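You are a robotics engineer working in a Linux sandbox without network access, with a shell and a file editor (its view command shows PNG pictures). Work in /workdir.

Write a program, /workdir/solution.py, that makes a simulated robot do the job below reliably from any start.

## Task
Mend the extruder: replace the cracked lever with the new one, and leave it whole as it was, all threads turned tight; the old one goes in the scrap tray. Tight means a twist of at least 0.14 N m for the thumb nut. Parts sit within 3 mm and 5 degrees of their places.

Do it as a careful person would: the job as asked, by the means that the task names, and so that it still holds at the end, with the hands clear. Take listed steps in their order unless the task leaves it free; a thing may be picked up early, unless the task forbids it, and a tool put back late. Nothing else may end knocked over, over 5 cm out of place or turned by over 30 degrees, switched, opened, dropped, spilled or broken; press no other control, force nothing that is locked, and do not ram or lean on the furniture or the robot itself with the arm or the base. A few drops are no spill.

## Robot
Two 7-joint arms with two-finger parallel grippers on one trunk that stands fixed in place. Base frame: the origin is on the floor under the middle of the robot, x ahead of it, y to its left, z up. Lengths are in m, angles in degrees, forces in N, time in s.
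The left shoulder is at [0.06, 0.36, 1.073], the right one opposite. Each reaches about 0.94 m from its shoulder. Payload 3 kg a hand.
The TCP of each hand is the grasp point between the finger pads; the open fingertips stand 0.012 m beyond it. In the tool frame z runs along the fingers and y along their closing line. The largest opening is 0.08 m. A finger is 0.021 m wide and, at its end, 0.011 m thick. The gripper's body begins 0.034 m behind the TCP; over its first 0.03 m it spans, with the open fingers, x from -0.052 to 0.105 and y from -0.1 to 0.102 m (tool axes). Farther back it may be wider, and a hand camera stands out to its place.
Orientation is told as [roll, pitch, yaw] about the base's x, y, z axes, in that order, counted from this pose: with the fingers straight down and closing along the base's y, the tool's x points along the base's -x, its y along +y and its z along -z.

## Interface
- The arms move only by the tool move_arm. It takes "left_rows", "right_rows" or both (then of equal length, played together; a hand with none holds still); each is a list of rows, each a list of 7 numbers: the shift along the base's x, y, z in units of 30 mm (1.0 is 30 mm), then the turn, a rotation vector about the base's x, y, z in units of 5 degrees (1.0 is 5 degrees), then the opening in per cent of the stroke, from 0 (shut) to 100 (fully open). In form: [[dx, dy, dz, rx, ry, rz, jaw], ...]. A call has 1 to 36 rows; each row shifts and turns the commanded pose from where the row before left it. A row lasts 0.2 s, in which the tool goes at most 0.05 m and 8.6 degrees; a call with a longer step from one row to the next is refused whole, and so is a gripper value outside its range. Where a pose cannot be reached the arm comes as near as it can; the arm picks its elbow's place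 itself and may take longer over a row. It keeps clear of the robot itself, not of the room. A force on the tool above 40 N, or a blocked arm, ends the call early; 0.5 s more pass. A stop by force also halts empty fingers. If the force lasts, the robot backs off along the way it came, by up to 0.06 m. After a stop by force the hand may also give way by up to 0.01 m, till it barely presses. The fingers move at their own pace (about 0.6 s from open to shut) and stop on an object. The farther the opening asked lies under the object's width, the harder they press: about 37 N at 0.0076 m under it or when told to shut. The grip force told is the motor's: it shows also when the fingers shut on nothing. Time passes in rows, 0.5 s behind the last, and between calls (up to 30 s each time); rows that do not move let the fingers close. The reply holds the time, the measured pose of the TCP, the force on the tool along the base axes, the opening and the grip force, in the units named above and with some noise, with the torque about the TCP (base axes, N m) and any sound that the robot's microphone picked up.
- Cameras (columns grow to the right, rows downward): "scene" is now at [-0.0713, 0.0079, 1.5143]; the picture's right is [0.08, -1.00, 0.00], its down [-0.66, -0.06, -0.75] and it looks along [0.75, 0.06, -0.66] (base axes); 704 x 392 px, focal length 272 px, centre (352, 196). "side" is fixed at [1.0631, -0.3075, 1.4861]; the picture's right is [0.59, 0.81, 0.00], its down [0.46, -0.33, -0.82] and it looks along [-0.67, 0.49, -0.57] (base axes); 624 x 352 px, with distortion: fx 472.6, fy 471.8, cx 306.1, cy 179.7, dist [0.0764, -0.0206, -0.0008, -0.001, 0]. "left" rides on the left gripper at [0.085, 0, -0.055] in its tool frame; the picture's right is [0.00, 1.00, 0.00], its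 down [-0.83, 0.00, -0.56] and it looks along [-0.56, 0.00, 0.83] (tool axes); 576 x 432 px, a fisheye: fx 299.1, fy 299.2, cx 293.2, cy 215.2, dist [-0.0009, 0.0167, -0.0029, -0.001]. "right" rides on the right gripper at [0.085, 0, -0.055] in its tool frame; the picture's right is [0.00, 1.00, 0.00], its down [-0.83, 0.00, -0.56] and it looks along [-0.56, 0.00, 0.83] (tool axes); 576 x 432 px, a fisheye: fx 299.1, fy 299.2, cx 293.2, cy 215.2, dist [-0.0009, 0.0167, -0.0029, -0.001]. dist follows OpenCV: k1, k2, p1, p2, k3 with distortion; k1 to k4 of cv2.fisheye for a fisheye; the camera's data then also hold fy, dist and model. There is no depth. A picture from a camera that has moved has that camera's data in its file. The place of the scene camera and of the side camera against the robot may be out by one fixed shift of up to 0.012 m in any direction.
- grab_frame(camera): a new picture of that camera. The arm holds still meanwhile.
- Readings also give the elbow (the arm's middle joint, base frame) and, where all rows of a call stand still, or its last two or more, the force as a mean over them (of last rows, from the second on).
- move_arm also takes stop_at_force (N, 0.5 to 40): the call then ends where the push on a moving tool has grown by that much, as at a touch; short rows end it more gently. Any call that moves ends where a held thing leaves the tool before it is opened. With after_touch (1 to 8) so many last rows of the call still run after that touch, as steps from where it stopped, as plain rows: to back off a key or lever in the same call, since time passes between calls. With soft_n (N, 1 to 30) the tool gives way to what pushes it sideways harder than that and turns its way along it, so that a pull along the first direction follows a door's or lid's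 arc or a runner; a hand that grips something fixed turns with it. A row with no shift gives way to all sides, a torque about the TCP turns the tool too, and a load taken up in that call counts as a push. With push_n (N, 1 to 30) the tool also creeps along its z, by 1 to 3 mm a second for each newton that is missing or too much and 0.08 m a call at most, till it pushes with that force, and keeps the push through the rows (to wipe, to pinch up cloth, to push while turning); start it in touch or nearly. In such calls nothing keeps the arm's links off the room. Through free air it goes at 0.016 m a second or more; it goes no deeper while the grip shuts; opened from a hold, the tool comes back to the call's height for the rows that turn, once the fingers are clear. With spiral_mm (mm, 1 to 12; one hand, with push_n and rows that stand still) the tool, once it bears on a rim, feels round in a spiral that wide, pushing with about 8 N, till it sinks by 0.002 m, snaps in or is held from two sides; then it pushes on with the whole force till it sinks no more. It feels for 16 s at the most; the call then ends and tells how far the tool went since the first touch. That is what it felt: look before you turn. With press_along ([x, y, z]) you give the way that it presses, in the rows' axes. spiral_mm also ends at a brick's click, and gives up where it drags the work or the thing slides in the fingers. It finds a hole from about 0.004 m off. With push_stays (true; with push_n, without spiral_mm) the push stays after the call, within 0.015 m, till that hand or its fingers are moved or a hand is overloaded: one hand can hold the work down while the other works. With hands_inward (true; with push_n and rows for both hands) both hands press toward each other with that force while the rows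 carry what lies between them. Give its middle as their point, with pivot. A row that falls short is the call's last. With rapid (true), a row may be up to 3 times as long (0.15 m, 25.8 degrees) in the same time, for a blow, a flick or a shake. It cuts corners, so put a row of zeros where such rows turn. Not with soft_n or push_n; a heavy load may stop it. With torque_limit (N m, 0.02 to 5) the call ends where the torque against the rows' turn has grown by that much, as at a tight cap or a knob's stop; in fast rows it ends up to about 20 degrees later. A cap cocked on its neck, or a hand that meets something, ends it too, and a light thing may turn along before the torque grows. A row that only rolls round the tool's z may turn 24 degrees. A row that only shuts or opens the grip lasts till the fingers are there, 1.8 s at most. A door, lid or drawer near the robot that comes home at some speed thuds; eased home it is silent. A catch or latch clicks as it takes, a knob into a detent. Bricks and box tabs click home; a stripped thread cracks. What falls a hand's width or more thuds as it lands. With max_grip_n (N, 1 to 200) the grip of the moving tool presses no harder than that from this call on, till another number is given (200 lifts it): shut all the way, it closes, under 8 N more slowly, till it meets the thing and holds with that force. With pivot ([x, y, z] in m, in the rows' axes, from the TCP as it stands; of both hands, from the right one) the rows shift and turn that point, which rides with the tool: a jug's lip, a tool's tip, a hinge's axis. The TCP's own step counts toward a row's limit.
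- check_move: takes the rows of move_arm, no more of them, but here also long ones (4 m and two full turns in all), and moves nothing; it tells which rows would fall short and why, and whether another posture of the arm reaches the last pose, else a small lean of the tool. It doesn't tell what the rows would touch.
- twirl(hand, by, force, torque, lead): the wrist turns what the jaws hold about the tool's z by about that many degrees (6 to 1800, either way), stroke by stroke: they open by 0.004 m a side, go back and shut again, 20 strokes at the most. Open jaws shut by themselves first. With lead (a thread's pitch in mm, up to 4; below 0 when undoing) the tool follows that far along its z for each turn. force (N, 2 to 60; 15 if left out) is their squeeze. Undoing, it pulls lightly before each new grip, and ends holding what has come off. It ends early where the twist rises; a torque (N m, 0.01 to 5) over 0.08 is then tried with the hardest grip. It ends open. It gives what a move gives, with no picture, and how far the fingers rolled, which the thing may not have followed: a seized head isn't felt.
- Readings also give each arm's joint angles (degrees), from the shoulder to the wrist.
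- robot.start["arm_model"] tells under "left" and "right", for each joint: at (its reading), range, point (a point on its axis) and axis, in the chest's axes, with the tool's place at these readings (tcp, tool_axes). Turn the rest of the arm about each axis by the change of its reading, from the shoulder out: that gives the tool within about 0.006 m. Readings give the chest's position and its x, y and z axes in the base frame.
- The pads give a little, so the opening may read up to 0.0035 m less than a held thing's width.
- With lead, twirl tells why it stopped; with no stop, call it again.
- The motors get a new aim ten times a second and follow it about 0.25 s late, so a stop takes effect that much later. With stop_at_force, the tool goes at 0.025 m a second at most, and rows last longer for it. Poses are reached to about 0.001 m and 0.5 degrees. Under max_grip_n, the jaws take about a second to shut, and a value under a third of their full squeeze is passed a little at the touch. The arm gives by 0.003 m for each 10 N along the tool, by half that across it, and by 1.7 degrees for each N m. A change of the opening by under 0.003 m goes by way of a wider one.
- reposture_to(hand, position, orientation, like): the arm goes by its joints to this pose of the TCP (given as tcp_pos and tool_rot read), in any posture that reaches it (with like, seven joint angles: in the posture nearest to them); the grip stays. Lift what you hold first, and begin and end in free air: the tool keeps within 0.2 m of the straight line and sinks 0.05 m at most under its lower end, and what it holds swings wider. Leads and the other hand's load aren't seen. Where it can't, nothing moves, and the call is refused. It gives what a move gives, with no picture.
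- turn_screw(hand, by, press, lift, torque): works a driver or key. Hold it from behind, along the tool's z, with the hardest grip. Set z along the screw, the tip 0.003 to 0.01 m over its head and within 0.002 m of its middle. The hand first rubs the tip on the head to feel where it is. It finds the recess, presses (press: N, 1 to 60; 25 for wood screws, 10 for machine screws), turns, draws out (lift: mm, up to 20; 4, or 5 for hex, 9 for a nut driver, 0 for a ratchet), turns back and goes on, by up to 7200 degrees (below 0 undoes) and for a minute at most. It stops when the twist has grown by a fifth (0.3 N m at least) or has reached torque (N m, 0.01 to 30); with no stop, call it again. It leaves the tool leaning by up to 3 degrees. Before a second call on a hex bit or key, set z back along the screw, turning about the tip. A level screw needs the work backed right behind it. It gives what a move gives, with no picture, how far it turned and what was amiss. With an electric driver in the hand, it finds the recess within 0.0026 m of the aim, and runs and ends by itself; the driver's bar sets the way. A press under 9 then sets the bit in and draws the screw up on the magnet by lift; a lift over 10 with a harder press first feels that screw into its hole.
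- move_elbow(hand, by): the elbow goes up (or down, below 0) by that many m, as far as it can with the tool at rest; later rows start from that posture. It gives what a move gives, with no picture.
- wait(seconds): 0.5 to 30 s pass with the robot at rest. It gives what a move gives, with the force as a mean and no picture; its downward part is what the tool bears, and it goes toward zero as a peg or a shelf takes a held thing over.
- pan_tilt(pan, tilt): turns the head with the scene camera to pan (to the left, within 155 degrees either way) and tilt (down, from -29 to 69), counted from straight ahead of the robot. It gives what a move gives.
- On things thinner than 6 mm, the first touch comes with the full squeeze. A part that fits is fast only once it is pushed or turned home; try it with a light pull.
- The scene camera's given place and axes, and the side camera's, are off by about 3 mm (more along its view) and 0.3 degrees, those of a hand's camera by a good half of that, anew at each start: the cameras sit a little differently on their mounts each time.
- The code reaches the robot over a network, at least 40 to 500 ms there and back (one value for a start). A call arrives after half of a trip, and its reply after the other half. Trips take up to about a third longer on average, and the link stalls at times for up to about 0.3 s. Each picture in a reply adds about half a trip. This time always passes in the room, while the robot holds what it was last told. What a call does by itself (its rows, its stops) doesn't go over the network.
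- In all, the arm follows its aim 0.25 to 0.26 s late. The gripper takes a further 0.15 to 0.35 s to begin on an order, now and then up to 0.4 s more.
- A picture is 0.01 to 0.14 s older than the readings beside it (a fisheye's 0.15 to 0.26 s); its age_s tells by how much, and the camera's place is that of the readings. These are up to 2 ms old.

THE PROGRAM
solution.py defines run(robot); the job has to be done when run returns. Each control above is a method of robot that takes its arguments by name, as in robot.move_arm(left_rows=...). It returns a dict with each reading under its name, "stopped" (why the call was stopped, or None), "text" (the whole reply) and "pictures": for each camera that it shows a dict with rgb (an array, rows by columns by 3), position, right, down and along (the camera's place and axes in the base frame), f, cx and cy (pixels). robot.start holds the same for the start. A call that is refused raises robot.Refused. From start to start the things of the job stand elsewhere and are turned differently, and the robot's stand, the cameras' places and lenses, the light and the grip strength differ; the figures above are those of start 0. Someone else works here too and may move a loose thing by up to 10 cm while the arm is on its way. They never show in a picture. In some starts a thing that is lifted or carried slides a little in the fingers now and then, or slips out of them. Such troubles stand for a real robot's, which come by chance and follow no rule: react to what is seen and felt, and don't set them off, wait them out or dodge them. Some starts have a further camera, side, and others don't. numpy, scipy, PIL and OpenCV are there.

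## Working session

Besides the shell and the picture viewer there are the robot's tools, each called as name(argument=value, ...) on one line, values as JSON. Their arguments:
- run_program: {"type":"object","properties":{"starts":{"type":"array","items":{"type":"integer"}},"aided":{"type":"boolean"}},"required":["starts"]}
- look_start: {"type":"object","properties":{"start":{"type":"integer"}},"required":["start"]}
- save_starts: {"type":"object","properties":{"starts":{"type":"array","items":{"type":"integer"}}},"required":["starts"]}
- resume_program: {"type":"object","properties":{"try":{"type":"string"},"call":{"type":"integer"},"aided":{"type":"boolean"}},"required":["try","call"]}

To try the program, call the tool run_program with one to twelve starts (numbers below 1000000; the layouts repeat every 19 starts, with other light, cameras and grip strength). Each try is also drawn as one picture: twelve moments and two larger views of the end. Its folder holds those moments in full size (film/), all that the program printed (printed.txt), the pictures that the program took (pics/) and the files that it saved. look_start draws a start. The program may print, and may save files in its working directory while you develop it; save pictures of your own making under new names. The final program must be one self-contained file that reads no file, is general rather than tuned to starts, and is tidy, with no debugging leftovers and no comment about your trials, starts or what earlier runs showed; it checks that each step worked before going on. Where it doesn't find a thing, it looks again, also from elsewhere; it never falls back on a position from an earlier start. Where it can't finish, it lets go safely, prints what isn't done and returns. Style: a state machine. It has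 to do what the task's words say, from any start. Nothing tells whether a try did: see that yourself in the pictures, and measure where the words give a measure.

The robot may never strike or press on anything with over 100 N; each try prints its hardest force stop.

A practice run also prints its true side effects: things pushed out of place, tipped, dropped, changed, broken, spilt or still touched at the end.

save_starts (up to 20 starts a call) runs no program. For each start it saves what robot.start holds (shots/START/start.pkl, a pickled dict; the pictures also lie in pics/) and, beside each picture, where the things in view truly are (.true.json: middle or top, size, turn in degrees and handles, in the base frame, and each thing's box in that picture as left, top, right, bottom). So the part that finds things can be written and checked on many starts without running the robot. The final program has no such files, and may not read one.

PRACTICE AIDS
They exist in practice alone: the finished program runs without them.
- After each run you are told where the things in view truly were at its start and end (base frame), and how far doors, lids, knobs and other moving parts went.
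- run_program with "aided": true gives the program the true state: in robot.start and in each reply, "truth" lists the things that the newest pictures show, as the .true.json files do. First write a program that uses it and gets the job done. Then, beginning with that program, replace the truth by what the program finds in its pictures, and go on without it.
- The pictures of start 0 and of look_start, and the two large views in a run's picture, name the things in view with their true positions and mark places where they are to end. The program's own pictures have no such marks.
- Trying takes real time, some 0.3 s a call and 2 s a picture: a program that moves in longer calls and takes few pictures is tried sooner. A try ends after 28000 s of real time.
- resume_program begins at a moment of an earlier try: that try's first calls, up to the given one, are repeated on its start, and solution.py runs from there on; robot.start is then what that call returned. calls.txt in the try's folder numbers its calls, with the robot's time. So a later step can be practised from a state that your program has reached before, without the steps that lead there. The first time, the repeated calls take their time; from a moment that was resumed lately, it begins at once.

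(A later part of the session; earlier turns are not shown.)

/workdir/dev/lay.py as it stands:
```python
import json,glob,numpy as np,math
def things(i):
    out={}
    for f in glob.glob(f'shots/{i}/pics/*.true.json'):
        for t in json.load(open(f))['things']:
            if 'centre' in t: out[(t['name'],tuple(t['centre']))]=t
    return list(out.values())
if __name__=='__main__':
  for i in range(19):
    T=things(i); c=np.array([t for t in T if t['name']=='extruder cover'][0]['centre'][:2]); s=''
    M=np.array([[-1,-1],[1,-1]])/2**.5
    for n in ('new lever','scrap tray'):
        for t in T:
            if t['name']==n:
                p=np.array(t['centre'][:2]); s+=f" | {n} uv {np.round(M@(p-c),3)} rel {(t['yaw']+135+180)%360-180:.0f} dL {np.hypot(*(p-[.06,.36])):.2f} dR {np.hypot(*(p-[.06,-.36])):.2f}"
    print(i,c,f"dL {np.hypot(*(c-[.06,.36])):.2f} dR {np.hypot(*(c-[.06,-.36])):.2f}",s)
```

```bash
cd /workdir && cat src/60_worker*
```

```text
# ---------------------------------------------------------------------------
# Looking, taking, putting and turning
# ---------------------------------------------------------------------------

SURE = 0.58
GUARD, TOUCH = 6.0, 2.0
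FEELING = np.vstack([np.zeros((2, 2)), disc(0, 0, 1 * MM, 6)[[0, 2, 4, 1, 3, 5]]])

# The views for calibrating: the wrist's angle, the tool's lean and the cover's distance beyond the TCP.
CLOSE_VIEWS = ((-160, (0, 0, 0), 0.058), (-105, (20, 0, 0), 0.08), (-50, (0, 20, 0), 0.07),
               (5, (-20, 0, 0), 0.08), (55, (0, 0, 0), 0.058))

NUT_GRIP, NUT_OPENING, LEAD, THREAD_LENGTH = 14 * MM, 25.5 * MM, 0.8 * MM, 3.3 * MM
LONGEST_STROKE, RUNNING_SQUEEZE = 290, 18
SEATING_TWIST, WANTED_TWIST = 0.1, 0.24


class Worker:
    """The two arms at the bench. One works at a time while the other stands aside."""

    def __init__(self, robot):
        self.arms = [Arm(robot, side) for side in ("left", "right")]
        self.arm = self.bench = None
        self.failures = collections.Counter()

    @property
    def load(self):
        return next((part for part in self.bench.parts if part.arm), None) if self.bench else None

    # -- Getting about --------------------------------------------------------

    def use(self, arm):
        if arm is not self.arm:
            self.rise()
            for other in self.arms:
                if other is not arm:
                    other.park()
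            self.arm = arm
        if self.bench and not arm.calibrated:
            self.calibrate()

    def arm_costs(self, part):
        if self.load:
            return {self.arm: 0}
        return {arm: 0.7 * (arm is not self.arm) + 0.7 * (not arm.calibrated) + self.failures[arm, part]
                for arm in self.arms}

    def clear_height(self, tool):
        """The TCP's height at which a hand so turned passes over the extruder with its load."""
        hanging = apply(tool, corners_of(HAND_BODY + finger_shape(round(self.arm.opening / MM))))
        if self.load:
            hanging = np.vstack([hanging, apply(tool @ self.load.held, corners_of(self.load.shape))])
        return self.bench.level + TRAVEL_HEIGHT + max(0, tool[2, 3] - hanging[:, 2].min() - 0.02)

    def rise(self, height=0):
        if self.arm and self.bench:
            here = self.arm.tool
            missing = max(height, self.clear_height(here)) - here[2, 3]
            if missing > 4 * MM:
                self.arm.go(self.arm.within_reach(raised(here, missing)))

    def travel(self, target):
        """Goes up, across and down to a pose."""
        arm, height = self.arm, self.clear_height(target)
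        if apart(arm.tool, target) > 0.012 or angle_between(arm.tool, target) > 12:
            self.rise(height)
            arm.raise_elbow()
            arm.go(arm.within_reach(raised(target, max(0, height - target[2, 3]))))
            if target[2, 3] >= height:
                return
        arm.go(target, step=0.015)

    # -- Looking --------------------------------------------------------------

    def viewpoint(self, arm, point, offset, lean=(0, 0, 0), wrist=None):
        """The easiest tool pose that has a point at about this offset from the TCP, and its cost."""
        offsets = np.array(offset) - [(0, 0, 0), (0.06, 0, 0), (0.12, 0, 0)]
        tools = np.array([[flat(*point, yaw) @ FINGERS_DOWN @ pose(turn=lean) @ flat(*-offset)
                           for yaw in range(0, 360, 10)] for offset in offsets])
        costs = arm.strain(tools) + np.abs(arm.posture(tools)[0] - (arm.wrist if wrist is None else wrist)) / 90
        costs += [[0], [3], [6]]
        return costs.min(), tools.reshape(-1, 4, 4)[costs.argmin()]

    def view(self, point, offset, lean=(0, 0, 0), wrist=None):
        """A picture of a point by the working arm, or None if it can't get there."""
        cost, tool = self.viewpoint(self.arm, point, np.add(offset, (0, 0.07 * bool(self.load), 0)), lean, wrist)
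        if cost == np.inf:
            return None
        if not self.load:
            self.arm.opening = STROKE
        self.travel(tool)
        return self.arm.look()

    def view_by_any_arm(self, point, offset, wrist=None):
        costs = self.arm_costs(None)
        self.use(min(costs, key=lambda arm: 3 * costs[arm] + self.viewpoint(arm, point, offset)[0]))
        return self.view(point, offset, wrist=wrist)

    def calibrate(self):
        """Finds the working arm's camera mount, and the extruder's exact place, from views all round it."""
        arm, bench = self.arm, self.bench
        top = apply(bench.extruder, (0, 0, 0.07))
        views = CLOSE_VIEWS if arm.wrist < WRIST_MIDDLE else CLOSE_VIEWS[::-1]
        pictures = [self.view(top, (0.02, 0, distance), lean, wrist) for wrist, lean, distance in views]
        pictures = [picture for picture in pictures if picture]
        shape = FRAME + [piece.shifted(*part.seat) for part in bench.parts if part.seat for piece in part.shape]
        known = any(other.calibrated for other in self.arms)
        place, quality = calibrate(arm, pictures, shape, bench.extruder, 0.3 if known else 6) if pictures else (None, 0)
        if len(pictures) < 3 or quality < SURE:
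            raise Setback(f"the {arm.side} camera does not show the extruder clearly")
        arm.calibrated = True
        bench.put_extruder(place)

    def survey(self):
        """Looks at the bench from three sides for the loose things and for bare wood."""
        bench = self.bench
        wrists = (-170, -57, 55) if self.arm.wrist < WRIST_MIDDLE else (55, -57, -170)
        pictures = [self.view(bench.extruder[:3, 3], (-0.02, 0, 0.23), wrist=wrist) for wrist in wrists]
        pictures = [picture for picture in pictures if picture]
        for part in bench.parts:
            if part.lost:
                guesses = [place for picture in pictures for place, _ in bench.candidates(part, picture)[:2]]
                self.recognise(part, pictures, guesses)
        for picture in pictures:
            bench.note_wood(picture)

    def recognise(self, part, pictures, guesses, spread=(4, 4, 0.3, 0.3, 0.3, 5)):
        """Takes the best of the guesses as the part's place if the pictures bear it out."""
        fits = [fit(pictures, part.shape, guess, self.bench.scene(part), spread) for guess in guesses]
        place, quality = max(fits, key=lambda entry: entry[1], default=(None, 0))
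        if quality > SURE:
            part.lies_at(place, part.seat)
        return quality > SURE

    def sight(self, part, picture):
        """Looks for a part where it was, then in all of a close picture. It is lost if it isn't there."""
        if not self.recognise(part, [picture], [part.place]):
            part.seat = None
            near = [place for place, _ in self.bench.candidates(part, picture) if apart(place, picture.camera) < 0.17]
            part.lost = not self.recognise(part, [picture], near[:2])
        return not part.lost

    def hunt(self, part):
        """Looks for a lost part from place to place and checks each likely one from close by."""
        bench, refuted = self.bench, []
        last = bench.extruder[:3, 3] if part.rest is None else np.r_[part.centre[:2], bench.level]
        around = [apply(bench.extruder, (*spot, 0)) for spot in disc(0, 0, 0.17, 6)]
        for index, point in enumerate([last, last] + sorted(around, key=lambda spot: np.linalg.norm(spot - last))):
            wrist = WRIST_MIDDLE + math.copysign(100, WRIST_MIDDLE - self.arm.wrist) if index == 1 else None
            picture = self.view_by_any_arm(point, (0, 0, 0.2), wrist)
            for place, quality in bench.candidates(part, picture)[:3] if picture else ():
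                if quality > 0.4 and all(apart(place, other) > 0.02 for other in refuted):
                    refuted.append(place)
                    part.rest = place
                    close = self.view_by_any_arm(part.centre, (0.04, 0, 0.125))
                    if close and self.sight(part, close):
                        return
        raise Setback(f"the {part.name} is nowhere to be seen")

    def check_hold(self, part):
        """Feels and looks how a part sits in the fingers. Gives the picture."""
        arm = self.arm
        picture = arm.look()
        if not self.holds(part.width):
            raise Setback(f"the {part.name} has slipped out")

        def fitted(slide, spread):
            return fit([picture], part.shape, arm.tool @ slide @ part.held, self.bench.scene(part), spread,
                       arm.tool, (10, 6, 3, 2, 2))

        place, quality = fitted(np.eye(4), (3, 0.3, 0.5, 0.3, 0.5, 0.5))
        for pitch in (0, 10, -10, 25, -25, 45, -45):
            slid, better = fitted(pose(turn=(0, pitch, 0)), (4, 0.3, 4, 0.5, 6, 0.7))
            if better > quality + 0.15:
                place, quality = slid, better
            if quality > SURE:
                break
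        if quality > 0.4:
            part.held = inverse(arm.tool) @ place
        return picture

    # -- Taking and putting ---------------------------------------------------

    def holds(self, width):
        return -2.8 * MM < self.arm.gap - width < 1.8 * MM

    def take(self, part, move):
        """Looks at a part from just above and lifts it, unless it no longer lies as planned."""
        self.use(move.arm)
        arm, grip, planned = self.arm, move.grip, part.place
        arm.opening = grip.opening
        self.travel(raised(planned @ grip.tool, HOVER))
        if not self.sight(part, arm.look()):
            return
        target = part.place @ grip.tool
        if apart(target, planned @ grip.tool) > 6 * MM or angle_between(planned, part.place) > 10:
            return
        if apart(target, arm.tool) > 1.5 * MM or angle_between(target, arm.tool) > 2:
            arm.go(raised(target, HOVER))
        arm.go(target, step=0.005, stop_at_force=GUARD)
        arm.align((0, 0, 0), target[:3, 3], 0.6 * MM)
        ahead, _, below = apply(inverse(arm.tool), target[:3, 3])
        arm.set_fingers(0)
        if not self.holds(grip.width):
            arm.set_fingers(grip.opening)
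            raise Setback(f"the fingers missed the {part.name}")
        seat, part.seat = part.seat, None
        part.arm, part.held, part.width = arm, flat(ahead, 0, below) @ grip.held, grip.width
        if arm.shift(0.02 * UP, step=0.003 if seat else 0.005, stop_at_force=2 * GUARD):
            if self.holds(part.width):
                arm.shift((target[2, 3] - arm.tool[2, 3]) * UP, step=0.002, stop_at_force=GUARD)
                self.let_go(part, part.place, seat)
            raise Setback(f"the {part.name} did not come up")

    def let_go(self, part, place, seat=None):
        """Opens the fingers and rises to where the camera shows the part well."""
        self.arm.set_fingers(part.width + RELEASE)
        part.lies_at(place, seat)
        self.arm.shift(HOVER * UP, step=0.008)

    def hover(self, part, place, height):
        """Carries a part to above a place and looks at it there. Gives no picture if it has slid by much."""
        planned = part.held
        self.travel(raised(place, height) @ inverse(planned))
        picture = self.check_hold(part)
        slid = np.linalg.norm((inverse(planned) - inverse(part.held))[:3, 3])
        return picture if slid < 2.5 * MM and angle_between(planned, part.held) < 4 else None

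    def put(self, part, place):
        """Sets a hovering part down and sees that it lies there."""
        arm = self.arm
        touched = arm.play(arm.path_to(raised(place, 5 * MM) @ inverse(part.held), 0.004), stop_at_force=TOUCH)
        touched = touched or arm.shift(-0.01 * UP, step=1.2 * MM, stop_at_force=TOUCH)
        if not self.holds(part.width):
            raise Setback(f"the {part.name} has slipped out")
        if not touched or part.place[2, 3] - place[2, 3] > 5 * MM:
            self.bench.rule_out(part.centre)
            raise Setback(f"the {part.name} does not come to rest there")
        self.let_go(part, flat(*(part.place - place)[:2, 3], 0) @ place)
        self.sight(part, arm.look())

    def height_over(self, part, place):
        return (apply(part.place, part.key) - apply(place, part.key))[2]

    def lower_onto(self, part, place, depth):
        """Centres a part just over its pins and lowers it till it is that near its place or gets no further."""
        arm, height = self.arm, np.inf
        arm.go(raised(place, part.entry + 3 * MM) @ inverse(part.held), step=0.004, stop_at_force=GUARD)
        arm.align(apply(part.held, part.key), apply(place, part.key), 0.3 * MM)
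        while True:
            before, height = height, self.height_over(part, place)
            if height < depth or before - height < 0.7 * MM:
                return
            if not arm.shift(-(height + 1.5 * MM) * UP, step=1.2 * MM, stop_at_force=TOUCH):
                return

    def insert(self, part, seat):
        """Feels a hovering part onto its pins, lets go and sees that it sits."""
        place = self.bench.seat_place(seat)
        for x, y in FEELING:
            self.lower_onto(part, flat(x, y, 0) @ place, 1.2 * MM)
            self.check_hold(part)
            if self.height_over(part, place) < 3.5 * MM:
                self.let_go(part, place, seat)
                return self.confirm_seated(part, [self.arm.look()])
            self.arm.shift((part.entry + 4 * MM - self.height_over(part, place)) * UP, step=0.004)
        raise Setback(f"the {part.name} does not go onto its pins")

    def confirm_seated(self, part, pictures):
        place = self.bench.seat_place(part.seat) @ flat(0, 0, 0, yaw_of(part.place) - yaw_of(self.bench.extruder))
        found, quality = fit(pictures, part.shape, place, self.bench.scene(part), (2, 2, 2, 2, 2, 3))
        off = np.linalg.norm(apply(found, part.middle) - apply(place, part.middle))
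        if quality < SURE - 0.1 or off > 2.5 * MM or lean_of(found) > 4:
            part.lies_at(found)
            raise Setback(f"the {part.name} is not in its seat")

    # -- Turning nuts ---------------------------------------------------------

    def reach_for_nut(self, nut, way):
        """Brings the open fingers round a nut on its stud, square to its flats and wound up for a stroke."""
        seat = self.bench.seat_place(nut.seat)
        tools = nut.place @ np.array([flat(0, 0, NUT_GRIP, yaw) for yaw in range(0, 360, 36)]) @ FINGERS_DOWN
        costs = self.arm_costs(nut)
        self.use(min(costs, key=lambda arm: costs[arm] + np.sort(arm.strain(raised(tools, 0.04)))[3]))
        arm = self.arm
        tool = tools[np.argmin(arm.strain(tools) + way * arm.sense * arm.posture(tools)[0] / 50)]
        tool[:2, 3] = seat[:2, 3]
        arm.opening = NUT_OPENING + 2 * MM
        self.travel(raised(tool, 0.018))
        arm.align((0, 0, 0), seat[:3, 3], 1 * MM)
        arm.go(tool, step=0.005, stop_at_force=GUARD)

    def regrip(self, nut, way, squeeze=200, stroke=LONGEST_STROKE):
        """Opens, winds back by whole flats till there is room for a stroke, and grips the nut again."""
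        arm = self.arm
        if arm.opening < NUT_OPENING:
            arm.set_fingers(NUT_OPENING)
        flats = min(arm.room(-way) // 36, math.ceil((stroke - arm.room(way)) / 36))
        if flats > 0 and arm.roll(-way * 36 * flats):
            raise Setback(arm.reply["stopped"])
        risen = np.clip(nut.turned / 360 * LEAD, 0, THREAD_LENGTH)
        error = self.bench.seat_place(nut.seat)[:3, 3] + (NUT_GRIP + risen) * UP - arm.tool[:3, 3]
        if np.linalg.norm(error) > 0.8 * MM:
            arm.shift(error)
        arm.set_fingers(0, squeeze)
        if not self.holds(NUT_HANDLES[0].width * MM):
            arm.set_fingers(NUT_OPENING)
            raise Setback("the fingers missed the thumb nut")

    def stroke(self, nut, way, **options):
        """Turns a nut as far as the wrist goes. True if something stopped it."""
        before = self.arm.wrist
        stopped = self.arm.roll(way * min(self.arm.room(way), LONGEST_STROKE), **options)
        nut.turned += way * abs(self.arm.wrist - before)
        return stopped

    def unscrew(self, nut):
        """Turns a nut under a light pull till it comes off its stud."""
        self.reach_for_nut(nut, 1)
        arm, seat = self.arm, self.bench.seat_place(nut.seat)
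        for _ in range(10):
            self.regrip(nut, 1)
            grip_height = arm.tool[2, 3] - seat[2, 3] - min(nut.turned / 360 * LEAD, THREAD_LENGTH)
            arm.shift(1.5 * MM * UP)
            self.stroke(nut, 1, rest=3)
            pulled = 1.5 * MM
            if arm.reply["stopped"] or arm.reading("mean force")[2] > -2:
                pulled += 3 * MM
                if arm.pull(3 * MM) < 2.5:
                    break
            arm.shift((0.6 * MM - pulled) * UP)
        else:
            arm.set_fingers(NUT_OPENING)
            raise Setback("the thumb nut does not come off")
        nut.seat, nut.tight, nut.arm, nut.width = None, False, arm, NUT_HANDLES[0].width * MM
        nut.held = inverse(flat(0, 0, grip_height) @ FINGERS_DOWN)
        arm.shift(0.012 * UP, step=0.004)

    def start_thread(self, nut, seat):
        """Turns a hovering nut onto a stud till the thread holds against a pull."""
        arm, axis = self.arm, self.bench.seat_place(seat)[:3, 3]
        for x, y in FEELING:
            arm.roll(arm.room(1), STEEPEST_TURN, nut.place[:3, 3])
            self.lower_onto(nut, flat(*axis + (x, y, 0), yaw_of(nut.place)), THREAD_LENGTH + 1 * MM)
            arm.shift(-0.8 * MM * UP)
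            nut.turned = THREAD_LENGTH / LEAD * 360
            self.stroke(nut, -1, step=STEEPEST_TURN, axis=nut.place[:3, 3], torque_limit=2 * SEATING_TWIST)
            if arm.pull(2.5 * MM) > 2.5:
                arm.shift(-2 * MM * UP)
                arm.set_fingers(NUT_OPENING)
                nut.lies_at(flat(*axis, yaw_of(nut.place)), seat)
                return
            arm.shift(0.008 * UP)
            self.check_hold(nut)
        raise Setback("the thumb nut does not take its thread")

    def twist_home(self, nut):
        """Turns a nut on in small steps with the hardest grip. True once two steps in a row took enough twist."""
        self.regrip(nut, -1, stroke=90)
        twists = [0]
        while len(twists) < 9:
            self.arm.roll(-7)
            twists.append(self.arm.reading("torque")[2])
            if np.mean(twists[-2:]) >= WANTED_TWIST and min(twists[-2:]) > SEATING_TWIST:
                return True
        return False

    def tighten(self, nut):
        """Runs a nut down with a light grip till it meets its seat, then twists it home."""
        arm = self.arm
        if apart(arm.tool, nut.place) > 2 * MM or arm.tool[2, 3] - nut.place[2, 3] > 0.02 or arm.tool[2, 2] > -0.9997:
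            self.reach_for_nut(nut, -1)
            arm = self.arm
        for _ in range(10):
            self.regrip(nut, -1, RUNNING_SQUEEZE)
            if self.stroke(nut, -1, torque_limit=SEATING_TWIST) and self.twist_home(nut):
                nut.tight, nut.turned = True, 0
                break
        nut.rest = flat(*nut.rest[:3, 3], lean_and_yaw(arm.tool)[1])
        arm.set_fingers(NUT_OPENING)
        arm.shift(HOVER * UP, step=0.008)
        if not nut.tight:
            raise Setback("the thumb nut does not get tight")
```

```bash
cd /workdir && cat src/70_job* dev/hooks.py dev/build.sh dev/ed.py dev/lib.py dev/t8.py
```

```text
# ---------------------------------------------------------------------------
# The job, as a state machine
# ---------------------------------------------------------------------------

class State(enum.Enum):
    FIND_EXTRUDER = "find the extruder"
    SURVEY = "look over the bench"
    UNDO_NUTS = "undo the thumb nuts"
    LIFT_COVER = "lift off the cover"
    SCRAP_OLD_LEVER = "put the cracked lever in the scrap tray"
    FIT_NEW_LEVER = "fit the new lever"
    FIT_COVER = "refit the cover"
    FIT_NUTS = "tighten the thumb nuts"
    INSPECT = "inspect the work"
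    RECOVER = "recover"
    WITHDRAW = "withdraw"
    DONE = "done"


MOST_SETBACKS, MOST_STEPS = 12, 60
NUT_LEAN, DIRECT_ENOUGH = 10, 4.5


class Job:
    """Each state does one checked step and names the next state, which may be itself."""

    def __init__(self, robot):
        self.robot, self.worker = robot, Worker(robot)
        self.bench = self.resumed = self.part = None
        self.setbacks, self.steps = collections.Counter(), collections.Counter()
        self.inspected = False

    def run(self):
        state = State.FIND_EXTRUDER
        while state is not State.DONE:
            self.steps[state] += 1
            try:
                following = getattr(self, state.name.lower())()
            except (Setback, self.robot.Refused) as setback:
                print(f"Setback ({state.value}): {setback}")
                self.setbacks[state] += 1
                self.worker.failures[self.worker.arm, self.part] += 0.5
                following = State.WITHDRAW if state is State.WITHDRAW else State.RECOVER
                if state is not State.RECOVER:
                    self.resumed = state
            if self.setbacks[following] >= MOST_SETBACKS or self.steps[following] >= MOST_STEPS:
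                following = State.DONE if following is State.WITHDRAW else State.WITHDRAW
            if following is not state:
                print(following.value.capitalize())
            state = following
        self.report()

    # -- States ---------------------------------------------------------------

    def find_extruder(self):
        worker = self.worker
        for picture in self.first_pictures():
            place, quality = extruder_in(picture)
            if quality > 0.7:
                self.bench = worker.bench = Bench(place)
                top = raised(place, TRAVEL_HEIGHT) @ FINGERS_DOWN
                worker.use(min(worker.arms, key=lambda arm: arm.posture(top)[1] + worker.failures[arm, None] / 5))
                return State.SURVEY
        raise Setback("the extruder is nowhere to be seen")

    def survey(self):
        self.worker.survey()
        return State.UNDO_NUTS

    def undo_nuts(self):
        nuts = [nut for nut in self.bench.nuts if nut.arm] + [nut for nut in self.bench.nuts if nut.seat]
        if not nuts:
            return State.LIFT_COVER
        self.part = nut = nuts[0]
        if nut.seat:
            self.worker.unscrew(nut)
        else:
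            self.set_aside(nut, self.over_studs(NUT_SEATS[:1]), NUT_LEAN)
        return State.UNDO_NUTS

    def lift_cover(self):
        self.part = cover = self.bench.cover
        if not (cover.arm or cover.seat or cover.lost):
            return State.SCRAP_OLD_LEVER
        self.set_aside(cover, [(0, self.bench.seat_place(COVER_SEAT))])
        return State.LIFT_COVER

    def scrap_old_lever(self):
        bench, worker = self.bench, self.worker
        self.part = lever = bench.old_lever
        if bench.in_tray(lever):
            return State.INSPECT if bench.new_lever.seat else State.FIT_NEW_LEVER
        if self.is_known(bench.tray) and self.is_known(lever):
            place = self.bring_towards(lever, bench.places_in_tray())
            picture = place is not None and worker.hover(lever, place, 0.035)
            planned = bench.tray.place
            if picture and worker.sight(bench.tray, picture) and apart(planned, bench.tray.place) < 4 * MM \
                    and angle_between(planned, bench.tray.place) < 5:
                worker.put(lever, bench.tray.place @ inverse(planned) @ place)
        return State.SCRAP_OLD_LEVER

    def fit_new_lever(self):
        return State.FIT_COVER if self.fit(self.bench.new_lever, LEVER_SEAT) else State.FIT_NEW_LEVER

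    def fit_cover(self):
        return State.FIT_NUTS if self.fit(self.bench.cover, COVER_SEAT) else State.FIT_COVER

    def fit_nuts(self):
        bench, worker = self.bench, self.worker
        nuts = sorted((nut for nut in bench.nuts if not nut.tight), key=lambda nut: (not nut.arm, not nut.seat, nut.lost))
        if not nuts:
            return State.INSPECT
        self.part = nut = nuts[0]
        if nut.seat:
            worker.tighten(nut)
        elif self.is_known(nut):
            seat = next(seat for seat in NUT_SEATS if not bench.in_seat(seat))
            place = self.bring_towards(nut, self.over_studs([seat]), NUT_LEAN)
            if place is not None and worker.hover(nut, place, 0):
                worker.start_thread(nut, seat)
        return State.FIT_NUTS

    def inspect(self):
        bench, worker = self.bench, self.worker
        self.part = None
        for part in (bench.tray, bench.old_lever):
            if not part.lost:
                picture = worker.view_by_any_arm(bench.tray.centre, (0.03, 0, 0.13))
                part.lost = not (picture and worker.sight(part, picture))
        if not bench.in_tray(bench.old_lever):
            return State.SCRAP_OLD_LEVER
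        top = apply(bench.extruder, (0, 0, 0.07))
        pictures = [worker.view_by_any_arm(top, (0.02, 0, 0.06), wrist) for wrist in (-120, 10)]
        for part in (bench.cover, *bench.nuts):
            worker.confirm_seated(part, pictures)
        self.inspected = True
        return State.WITHDRAW

    def recover(self):
        """Notes what has left the fingers and gets the hand into free air."""
        worker = self.worker
        part = worker.load
        if part and not worker.holds(part.width):
            part.lies_at(part.place)
            part.lost = True
        if worker.arm and worker.bench:
            if not worker.load and worker.arm.opening == 0:
                worker.arm.set_fingers(worker.arm.gap + RELEASE)
            worker.rise()
        if part and part.lost:
            worker.hunt(part)
        return self.resumed

    def withdraw(self):
        worker = self.worker
        if worker.load and worker.holds(worker.load.width) and self.steps[State.WITHDRAW] < 6:
            self.set_aside(worker.load, None)
            return State.WITHDRAW
        worker.rise()
        if worker.arm:
            worker.arm.park()
        return State.DONE

    # -- Steps that several states share --------------------------------------

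    def first_pictures(self):
        """The pictures that there are at the start, then new ones from places in front of the robot."""
        if not self.setbacks[State.FIND_EXTRUDER]:
            yield from (Picture(self.robot.start["pictures"][arm.side], arm) for arm in self.worker.arms)
        self.bench = self.worker.bench = None
        for arm in self.worker.arms:
            self.worker.use(arm)
            for x, y, yaw in ((0.42, -0.25, 0), (0.55, -0.3, 0), (0.45, -0.1, 30), (0.45, -0.1, -40)):
                arm.go(flat(*arm.shoulder + (x, y * arm.sense, 0.14), yaw * arm.sense) @ FINGERS_DOWN)
                yield arm.look()

    def is_known(self, part):
        """True if the part's place is known; else it is looked for."""
        if part.lost:
            self.worker.hunt(part)
            return False
        return True

    def over_studs(self, seats):
        return [(0, self.bench.seat_place(seat) @ flat(0, 0, 0.02, yaw)) for seat in seats for yaw in range(0, 360, 36)]

    def planner(self, part):
        return Planner(self.bench, part, self.worker.arm_costs(part))

    def carry_out(self, part, move):
        """Takes the part or, if it is in the hand, sets it down as planned."""
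        if move is None:
            raise Setback(f"there is no way to move the {part.name}")
        if not part.arm:
            self.worker.take(part, move)
        elif self.worker.hover(part, move.place, 0.025):
            self.worker.put(part, move.place)

    def set_aside(self, part, goals, most_lean=50):
        """One step of moving a part to a free place, if possible one from which it can go on to a goal."""
        if self.is_known(part):
            planner = self.planner(part)
            move = planner.stopover(goals, most_lean)[1] if goals else None
            self.carry_out(part, move or planner.direct(self.bench.free_places(part, planner.arms))[1])

    def bring_towards(self, part, goals, most_lean=50):
        """One step towards a goal. Gives the goal once the part is in the hand and can go right there."""
        planner = self.planner(part)
        cost, move = planner.direct(goals, most_lean=most_lean)
        if part.arm and move:
            return move.place
        if cost > DIRECT_ENOUGH:
            detour, stopover = planner.stopover(goals, most_lean)
            move = stopover if detour < cost else move
        if move:
            self.carry_out(part, move)
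        else:
            self.set_aside(part, None)
        return None

    def fit(self, part, seat):
        """One step of fitting a part. True once it sits."""
        self.part = part
        if not part.seat and self.is_known(part):
            place = self.bring_towards(part, [(0, self.bench.seat_place(seat))])
            if place is not None and self.worker.hover(part, place, part.entry + 0.012):
                self.worker.insert(part, seat)
        return bool(part.seat)

    def report(self):
        bench = self.bench
        undone = [state.value for state, done in (
            (State.SCRAP_OLD_LEVER, bench and bench.in_tray(bench.old_lever)),
            (State.FIT_NEW_LEVER, bench and bench.new_lever.seat),
            (State.FIT_COVER, bench and bench.new_lever.seat and bench.cover.seat),
            (State.FIT_NUTS, bench and all(nut.tight for nut in bench.nuts)),
            (State.INSPECT, self.inspected)) if not done]
        print("Not done: " + "; ".join(undone) if undone else "The extruder is mended.")


def run(robot):
    Job(robot).run()


# ===== practice-only logging =====
import pickle as _pickle, sys as _sys, time as _time
np.set_printoptions(precision=2, suppress=True, linewidth=200)
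_NAMES = ('thumb nut', 'extruder cover', 'new lever', 'cracked lever', 'scrap tray')
def _six(T): return np.r_[T[:3, 3] * 1000, Rotation.from_matrix(T[:3, :3]).as_rotvec(degrees=True)]
def _stack(skip=2, n=3):
    f, out = _sys._getframe(skip), []
    while f and len(out) < n:
        if f.f_code.co_name not in ('play', '<listcomp>', '<genexpr>', 'call', '<lambda>', 'fitted'): out.append(f.f_code.co_name)
        f = f.f_back
    return '<'.join(out)
class _Cap(BaseException): pass
class _Proxy:
    def __init__(s, robot, record=True):
        s.robot, s.start, s.Refused, s.n, s.truth = robot, robot.start, robot.Refused, 0, {}
        s.file = open('log.pkl', 'wb') if record else None
        s.save(('start', None, robot.start))
    def save(s, entry):
        if s.file:
            name, k, r = entry
            if isinstance(r, dict) and r.get('pictures'):
                r = dict(r); r['pictures'] = {c: {**p, 'rgb': cv2.imencode('.png', np.ascontiguousarray(p['rgb']))[1]} for c, p in r['pictures'].items()}
            _pickle.dump((name, k, r), s.file); s.file.flush()
    def __getattr__(s, name):
        def call(**k):
            s.n += 1
            try: r = getattr(s.robot, name)(**k)
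            except s.Refused as e:
                s.save((name, k, 'REFUSED ' + str(e))); print(f'#{s.n} REFUSED', name, _stack(), e); raise
            s.save((name, k, r))
            if r.get('time_s', 0) > 2200: raise _Cap()
            side = k.get('hand') or k.get('camera') or ('left' if 'left_rows' in k else 'right' if 'right_rows' in k else getattr(s, 'side', 'left'))
            s.side = side
            o = f'#{s.n} {r.get("time_s", "")} {side[0].upper()} {_stack()}'
            if name == 'move_arm':
                rows = np.array(k[side + '_rows']); o += f' n{len(rows)} d{rows[:, :3].sum(0) * 30} r{rows[:, 5].sum() * 5:.0f}'
            if side + '_tcp_pos' in r and (name != 'wait' or 'twist' in o):
                g = lambda q: r.get(side + '_' + q)
                o += f' | {np.array(g("tcp_pos")) * 1000} {g("tool_rot")} F{g("mean force") or g("wrist_force")} T{g("torque")[2]} g{g("finger_gap") * 1000:.1f}/{g("gripper_force"):.0f} j3 {g("joint angles")[2]:.0f} j7 {g("joint angles")[6]:.0f}'
            if r.get('stopped'): o += ' STOP ' + r['stopped'][:110]
            o += ''.join(' !' + l[:200] for l in r.get('text', '').split('\n') if 'reach' in l or 'sound' in l or 'heard' in l)
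            for t in r.get('truth') or []:
                if t['name'] in _NAMES and 'centre' in t:
                    v = (tuple(t['centre']), t['yaw'], t['tilt']); key = (t['name'], v)
                    if key not in s.truth and (name == 'grab_frame' or r.get('stopped')): o += f'\n      TRUE {t["name"]} {v}'; s.truth[key] = 1
            if name != 'wait' or 'twist' in o: print(o)
            return r
        return call
_fit, _calibrate, _direct, _stop = fit, calibrate, Planner.direct, Planner.stopover
def fit(pictures, shape, guess, scene, spread, axes=None, reaches=(8, 4, 2, 2)):
    place, q = _fit(pictures, shape, guess, scene, spread, axes, reaches); who = _stack()
    if not who.startswith(('extruder_in', 'candidates')):
        A = flat(*apply(guess, middle_of(shape))) if axes is None else axes
        print(f'   fit {who} {shape[0].colour} q {q:.2f} at {apply(place, middle_of(shape)) * 1000} yaw {yaw_of(place):.1f} lean {lean_of(place):.1f} moved {_six(inverse(A) @ place @ inverse(guess) @ A)}')
    return place, q
def calibrate(arm, pictures, shape, guess, spread):
    place, q = _calibrate(arm, pictures, shape, guess, spread)
    print(f'   calibrated {arm.side} q {q:.2f} mount {_six(arm.mount)} extruder {_six(place)} from {_six(guess)}'); return place, q
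def _told(f):
    def g(self, *a, **k):
        t = _time.process_time(); c, m = f(self, *a, **k)
        if _sys._getframe(1).f_code.co_name != 'stopover':
            if m: T = inverse(m.grip.held); l, y = lean_and_yaw(T)
            print(f'   plan {f.__name__} {self.part.name} {_time.process_time() - t:.1f}s cost {c:.1f}', m and f'{m.arm.side} grip {T[:3, 3] * 1000} lean {l} yaw {y:.0f} -> uv {apply(inverse(self.bench.extruder) @ m.place, self.part.middle) * 1000} {wrap(yaw_of(m.place) - yaw_of(self.bench.extruder)):.0f}')
        return c, m
    return g
Planner.direct, Planner.stopover = _told(_direct), _told(_stop)
_run = run
def run(robot):
    try: _run(_Proxy(robot))
    except _Cap: print('TIME CAP')
    for _ in range(1): print('.')
#!/bin/bash
cd /workdir; cat src/*.py > solution.py
[ "$1" = dev ] && cat dev/hooks.py >> solution.py
[ -n "$2" ] && cat $2 >> solution.py
python3 -c "import ast;ast.parse(open('solution.py').read())" && wc -l solution.py
def sub(f,a,b,n=1):
    import glob
    f=f if '/' in f else glob.glob(f'/workdir/src/{f}*')[0]
    s=open(f).read(); assert s.count(a)>=1,(f,a); assert n==0 or s.count(a)==1,('many',f,a); open(f,'w').write(s.replace(a,b))
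def between(f,a,b,new):
    import glob
    f=f if '/' in f else glob.glob(f'/workdir/src/{f}*')[0]
    s=open(f).read(); i=s.index(a); j=s.index(b,i) if b else len(s); open(f,'w').write(s[:i]+new+s[j:])
import glob,pickle,sys,os
sys.path.insert(0,'/workdir/dev')
for f in sorted(glob.glob('/workdir/src/*.py')):
    exec(compile(open(f).read(),f,'exec'))
from view import load,montage
np.set_printoptions(precision=3,suppress=True,linewidth=170)
class FakeArm:
    def __init__(s): s.mount=np.eye(4)
CAM_IN_TOOL=np.eye(4); CAM_IN_TOOL[:3]=np.c_[[0,1,0],[-0.8268,0,-0.5625],[-0.5625,0,0.8268],[0.085,0,-0.055]]
CAM_IN_TOOL[:3,:3]=Rotation.from_matrix(CAM_IN_TOOL[:3,:3]).as_matrix()
def pic(f,arm):
    d=load(f); T=np.eye(4); T[:3,:3]=d['R']; T[:3,3]=d['tcp']; arm.tool=T; arm.gap=d.get('gap',0.08)
    p=Picture(d,arm); p.name=os.path.basename(f)[:-4]; return p
def draw(p,items,scene,reach=3,sc=3,crop=True):
    im=cv2.resize(p.rgb[:,:,::-1].astype(np.uint8),None,fx=sc,fy=sc,interpolation=cv2.INTER_CUBIC); allp=[]
    def px(r): return (p.pixels(r)+0.5)*sc-0.5
    for shape,place in items:
        for piece,h,pts,rays,ac in visible_edges(p,shape,place,scene):
            for q in px(rays): cv2.circle(im,tuple(np.round(q*4).astype(int)),4,(255,0,0),-1,cv2.LINE_AA,2); allp.append(q)
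        ed=measure_edges(p,shape,place,scene,reach); pts,pl=ed[:2]; v=inverse(p.camera)@place
        r=unit(apply(v,pts)); m=misses(v,ed)
        for q,e in zip(px(r-(m*PIXEL)[:,None]*pl),m): cv2.circle(im,tuple(np.round(q*4).astype(int)),4,(255,0,255) if abs(e)<1 else (0,0,255),-1,cv2.LINE_AA,2)
    if crop and allp:
        a=np.maximum(np.min(allp,0)-15*sc,0).astype(int); b=(np.max(allp,0)+15*sc).astype(int); im=im[a[1]:b[1],a[0]:b[0]].copy()
    cv2.putText(im,getattr(p,'name',''),(5,18),0,0.6,(255,0,255),2)
    return im
def rect(p,place,z,x0,x1,y0,y1,res=0.125):
    u,v=np.meshgrid(np.arange(x0,x1,res),np.arange(y1,y0,-res))
    return p.sample(p.rgb,apply(inverse(p.camera)@place,np.stack([u,v,u*0+z],-1)*MM))
def gridded(im,x0,x1,y0,y1,res=0.125,step=5,tag=''):
    im=np.ascontiguousarray(np.clip(im,0,255).astype(np.uint8)[:,:,::-1])
    for x in range(int(math.ceil(x0/step))*step,int(x1),step):
        for y in range(int(math.ceil(y0/step))*step,int(y1),step):
            cv2.drawMarker(im,(int(round((x-x0)/res)),int(round((y1-y)/res))),(255,0,255),cv2.MARKER_CROSS,5 if x%10 or y%10 else 9,1)
            if x==int(math.ceil(x0/step))*step and y%10==0: cv2.putText(im,str(y),(0,int((y1-y)/res)-3),0,0.45,(255,255,0),1)
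        if x%10==0: cv2.putText(im,str(x),(int((x-x0)/res)-8,12),0,0.45,(255,255,0),1)
    cv2.putText(im,tag,(30,32),0,0.6,(255,0,255),2)
    return im
def run8():
    arm=FakeArm(); arm.mount=pose(np.array([0.68,1.58,-0.36])*MM,[0.07,-0.063,0.065]); E=flat(0.6664,0.0834,0.9,-135)@flat(0.00022,-0.00034,0.0002,-0.1)
    return arm,E,lambda *ns:[pic(glob.glob(f'runs/008_start0/g_{n:02d}*.pkl')[0],arm) for n in ns]

def stats(P,items,scene):
    S=collections.defaultdict(list)
    for p in P:
        for k,(s,pl) in enumerate(items):
            for j,piece in enumerate(s):
                ed=measure_edges(p,[piece],pl,scene,3); a=ed.points; v=inverse(p.camera)@pl; m=misses(v,ed)
                for q,e,d in zip(a,m,np.linalg.norm(apply(v,a),axis=1)):
                    h=[i for i,(x,y,r) in enumerate(piece.holes) if abs(np.hypot(q[0]-x,q[1]-y)-r)<1e-5]
                    S[(k,j,'hole%d'%h[0] if h else 'top' if q[2]>piece.z1-1e-6 else 'bot' if q[2]<piece.z0+1e-6 else 'vert')].append((e,e*PIXEL*d*1000))
    for k in sorted(S): print('  ',k,len(S[k]),'px %.2f +- %.2f  mm %.2f'%(np.median(S[k],0)[0],np.std(S[k],0)[0],np.median(S[k],0)[1]))
def six(T): return np.r_[T[:3,3]*1000,Rotation.from_matrix(T[:3,:3]).as_rotvec(degrees=True)].round(2)

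import re
class Log:
    """log.pkl of a run: .entries[n] = (name, kwargs, reply); .pic(n) Picture with calibrated mount; .truth(n)"""
    def __init__(s, folder):
        folder=glob.glob(f'/workdir/runs/{folder}*')[0]; s.folder=folder
        s.entries=[]; f=open(folder+'/log.pkl','rb')
        try:
            while True: s.entries.append(pickle.load(f))
        except Exception: pass
        s.mount={}; s.E=None
        for l in open(folder+'/printed.txt'):
            m=re.match(r'\s+calibrated (\w+) q \S+ mount \[(.*?)\] extruder \[(.*?)\]',l)
            if m:
                a,b=(np.array(m.group(k).split(),float) for k in (2,3)); s.mount[m.group(1)]=pose(a[:3]*MM,a[3:]); s.E=pose(b[:3]*MM,b[3:])
        s.frames=[n for n,e in enumerate(s.entries) if e[0]=='grab_frame' and isinstance(e[2],dict)]
    def reply(s,n):
        while not (isinstance(s.entries[n][2],dict) and 'left_tcp_pos' in s.entries[n][2]): n-=1
        return s.entries[n][2]
    def pic(s,n):
        side=s.entries[n][1]['camera']; d=dict(s.entries[n][2]['pictures'][side]); d['rgb']=cv2.imdecode(d['rgb'],1)
        a=Arm.__new__(Arm); a.side=side; a.reply=s.reply(n); a.mount=s.mount.get(side,np.eye(4))
        p=Picture(d,a); p.name=f'{os.path.basename(s.folder)} #{n}'; return p
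    def truth(s,n): return s.entries[n][2].get('truth') or []
exec(open('dev/lib.py').read())
import time
from lay import things
class R: pass
def setup(i):
    s=pickle.load(open(f'shots/{i}/start.pkl','rb')); r=R(); r.start=s; T={t['name']:t for t in things(i)}
    c=T['extruder cover']['centre']; b=Bench(flat(c[0],c[1],0.9,-135))
    t=T['new lever']; b.new_lever.lies_at(flat(*t['centre'][:2],0.9,t['yaw'])@lying(NEW_LEVER,0))
    t=T.get('scrap tray',{'centre':[0.617,-0.061],'yaw':-132}); b.tray.lies_at(flat(*t['centre'][:2],0.9,t['yaw']))
    rows,cols=np.indices(b.seen.shape); uv=apply(inverse(b.extruder),b.map.point(cols,rows))
    b.seen[:]=1; b.bare[:]=(uv[...,1]>-0.11)&(uv[...,1]<0.17)&(uv[...,0]<0.2)
    return b,[Arm(r,'left'),Arm(r,'right')]
def show(b,c,m):
    if m is None: return 'NONE'
    t=inverse(m.grip.held) if m.grip.tool is None else m.grip.tool; l,y=lean_and_yaw(t); return f'{c:.1f} {m.arm.side} at {(t[:3,3]*1000).round(0)} lean {l.round(0)} yaw {y:.0f} -> {(apply(inverse(b.extruder),m.place[:3,3])*1000).round(0)[:2]} {wrap(yaw_of(m.place)+135):.0f}'
if __name__=='__main__':
  for i in (map(int,sys.argv[1:]) if sys.argv[1:] else range(19)):
    b,arms=setup(i); t=time.time(); print('start',i)
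    A={a:0 for a in arms}
    for p in (*b.nuts,b.cover):
        seat=b.seat_place(p.seat); goals=[(0,seat@flat(0,0,0,y)) for y in range(0,360,36 if p.period==36 else 360)]
        if p.period==36:
            p.arm=min(arms,key=lambda a:a.posture(seat@FINGERS_DOWN)[1]); p.held=inverse(flat(0,0,0.014)@FINGERS_DOWN); p.width=0.0195
        c,m=Planner(b,p,A).stopover(goals if p.period!=36 else [(0,raised(g,0.02)) for _,g in goals]); print('   ',p.name,show(b,c,m),f'{time.time()-t:.1f}s')
        if m: p.lies_at(m.place)
    for p,goals in ((b.old_lever,b.places_in_tray()),(b.new_lever,[(0,b.seat_place(LEVER_SEAT))])):
        P=Planner(b,p,A); c,m=P.direct(goals); print('   ',p.name,show(b,c,m),f'{time.time()-t:.1f}s')
        if c>4: c2,m2=P.stopover(goals); print('      via',show(b,c2,m2),f'{time.time()-t:.1f}s')
        p.lies_at(goals[0][1])
```

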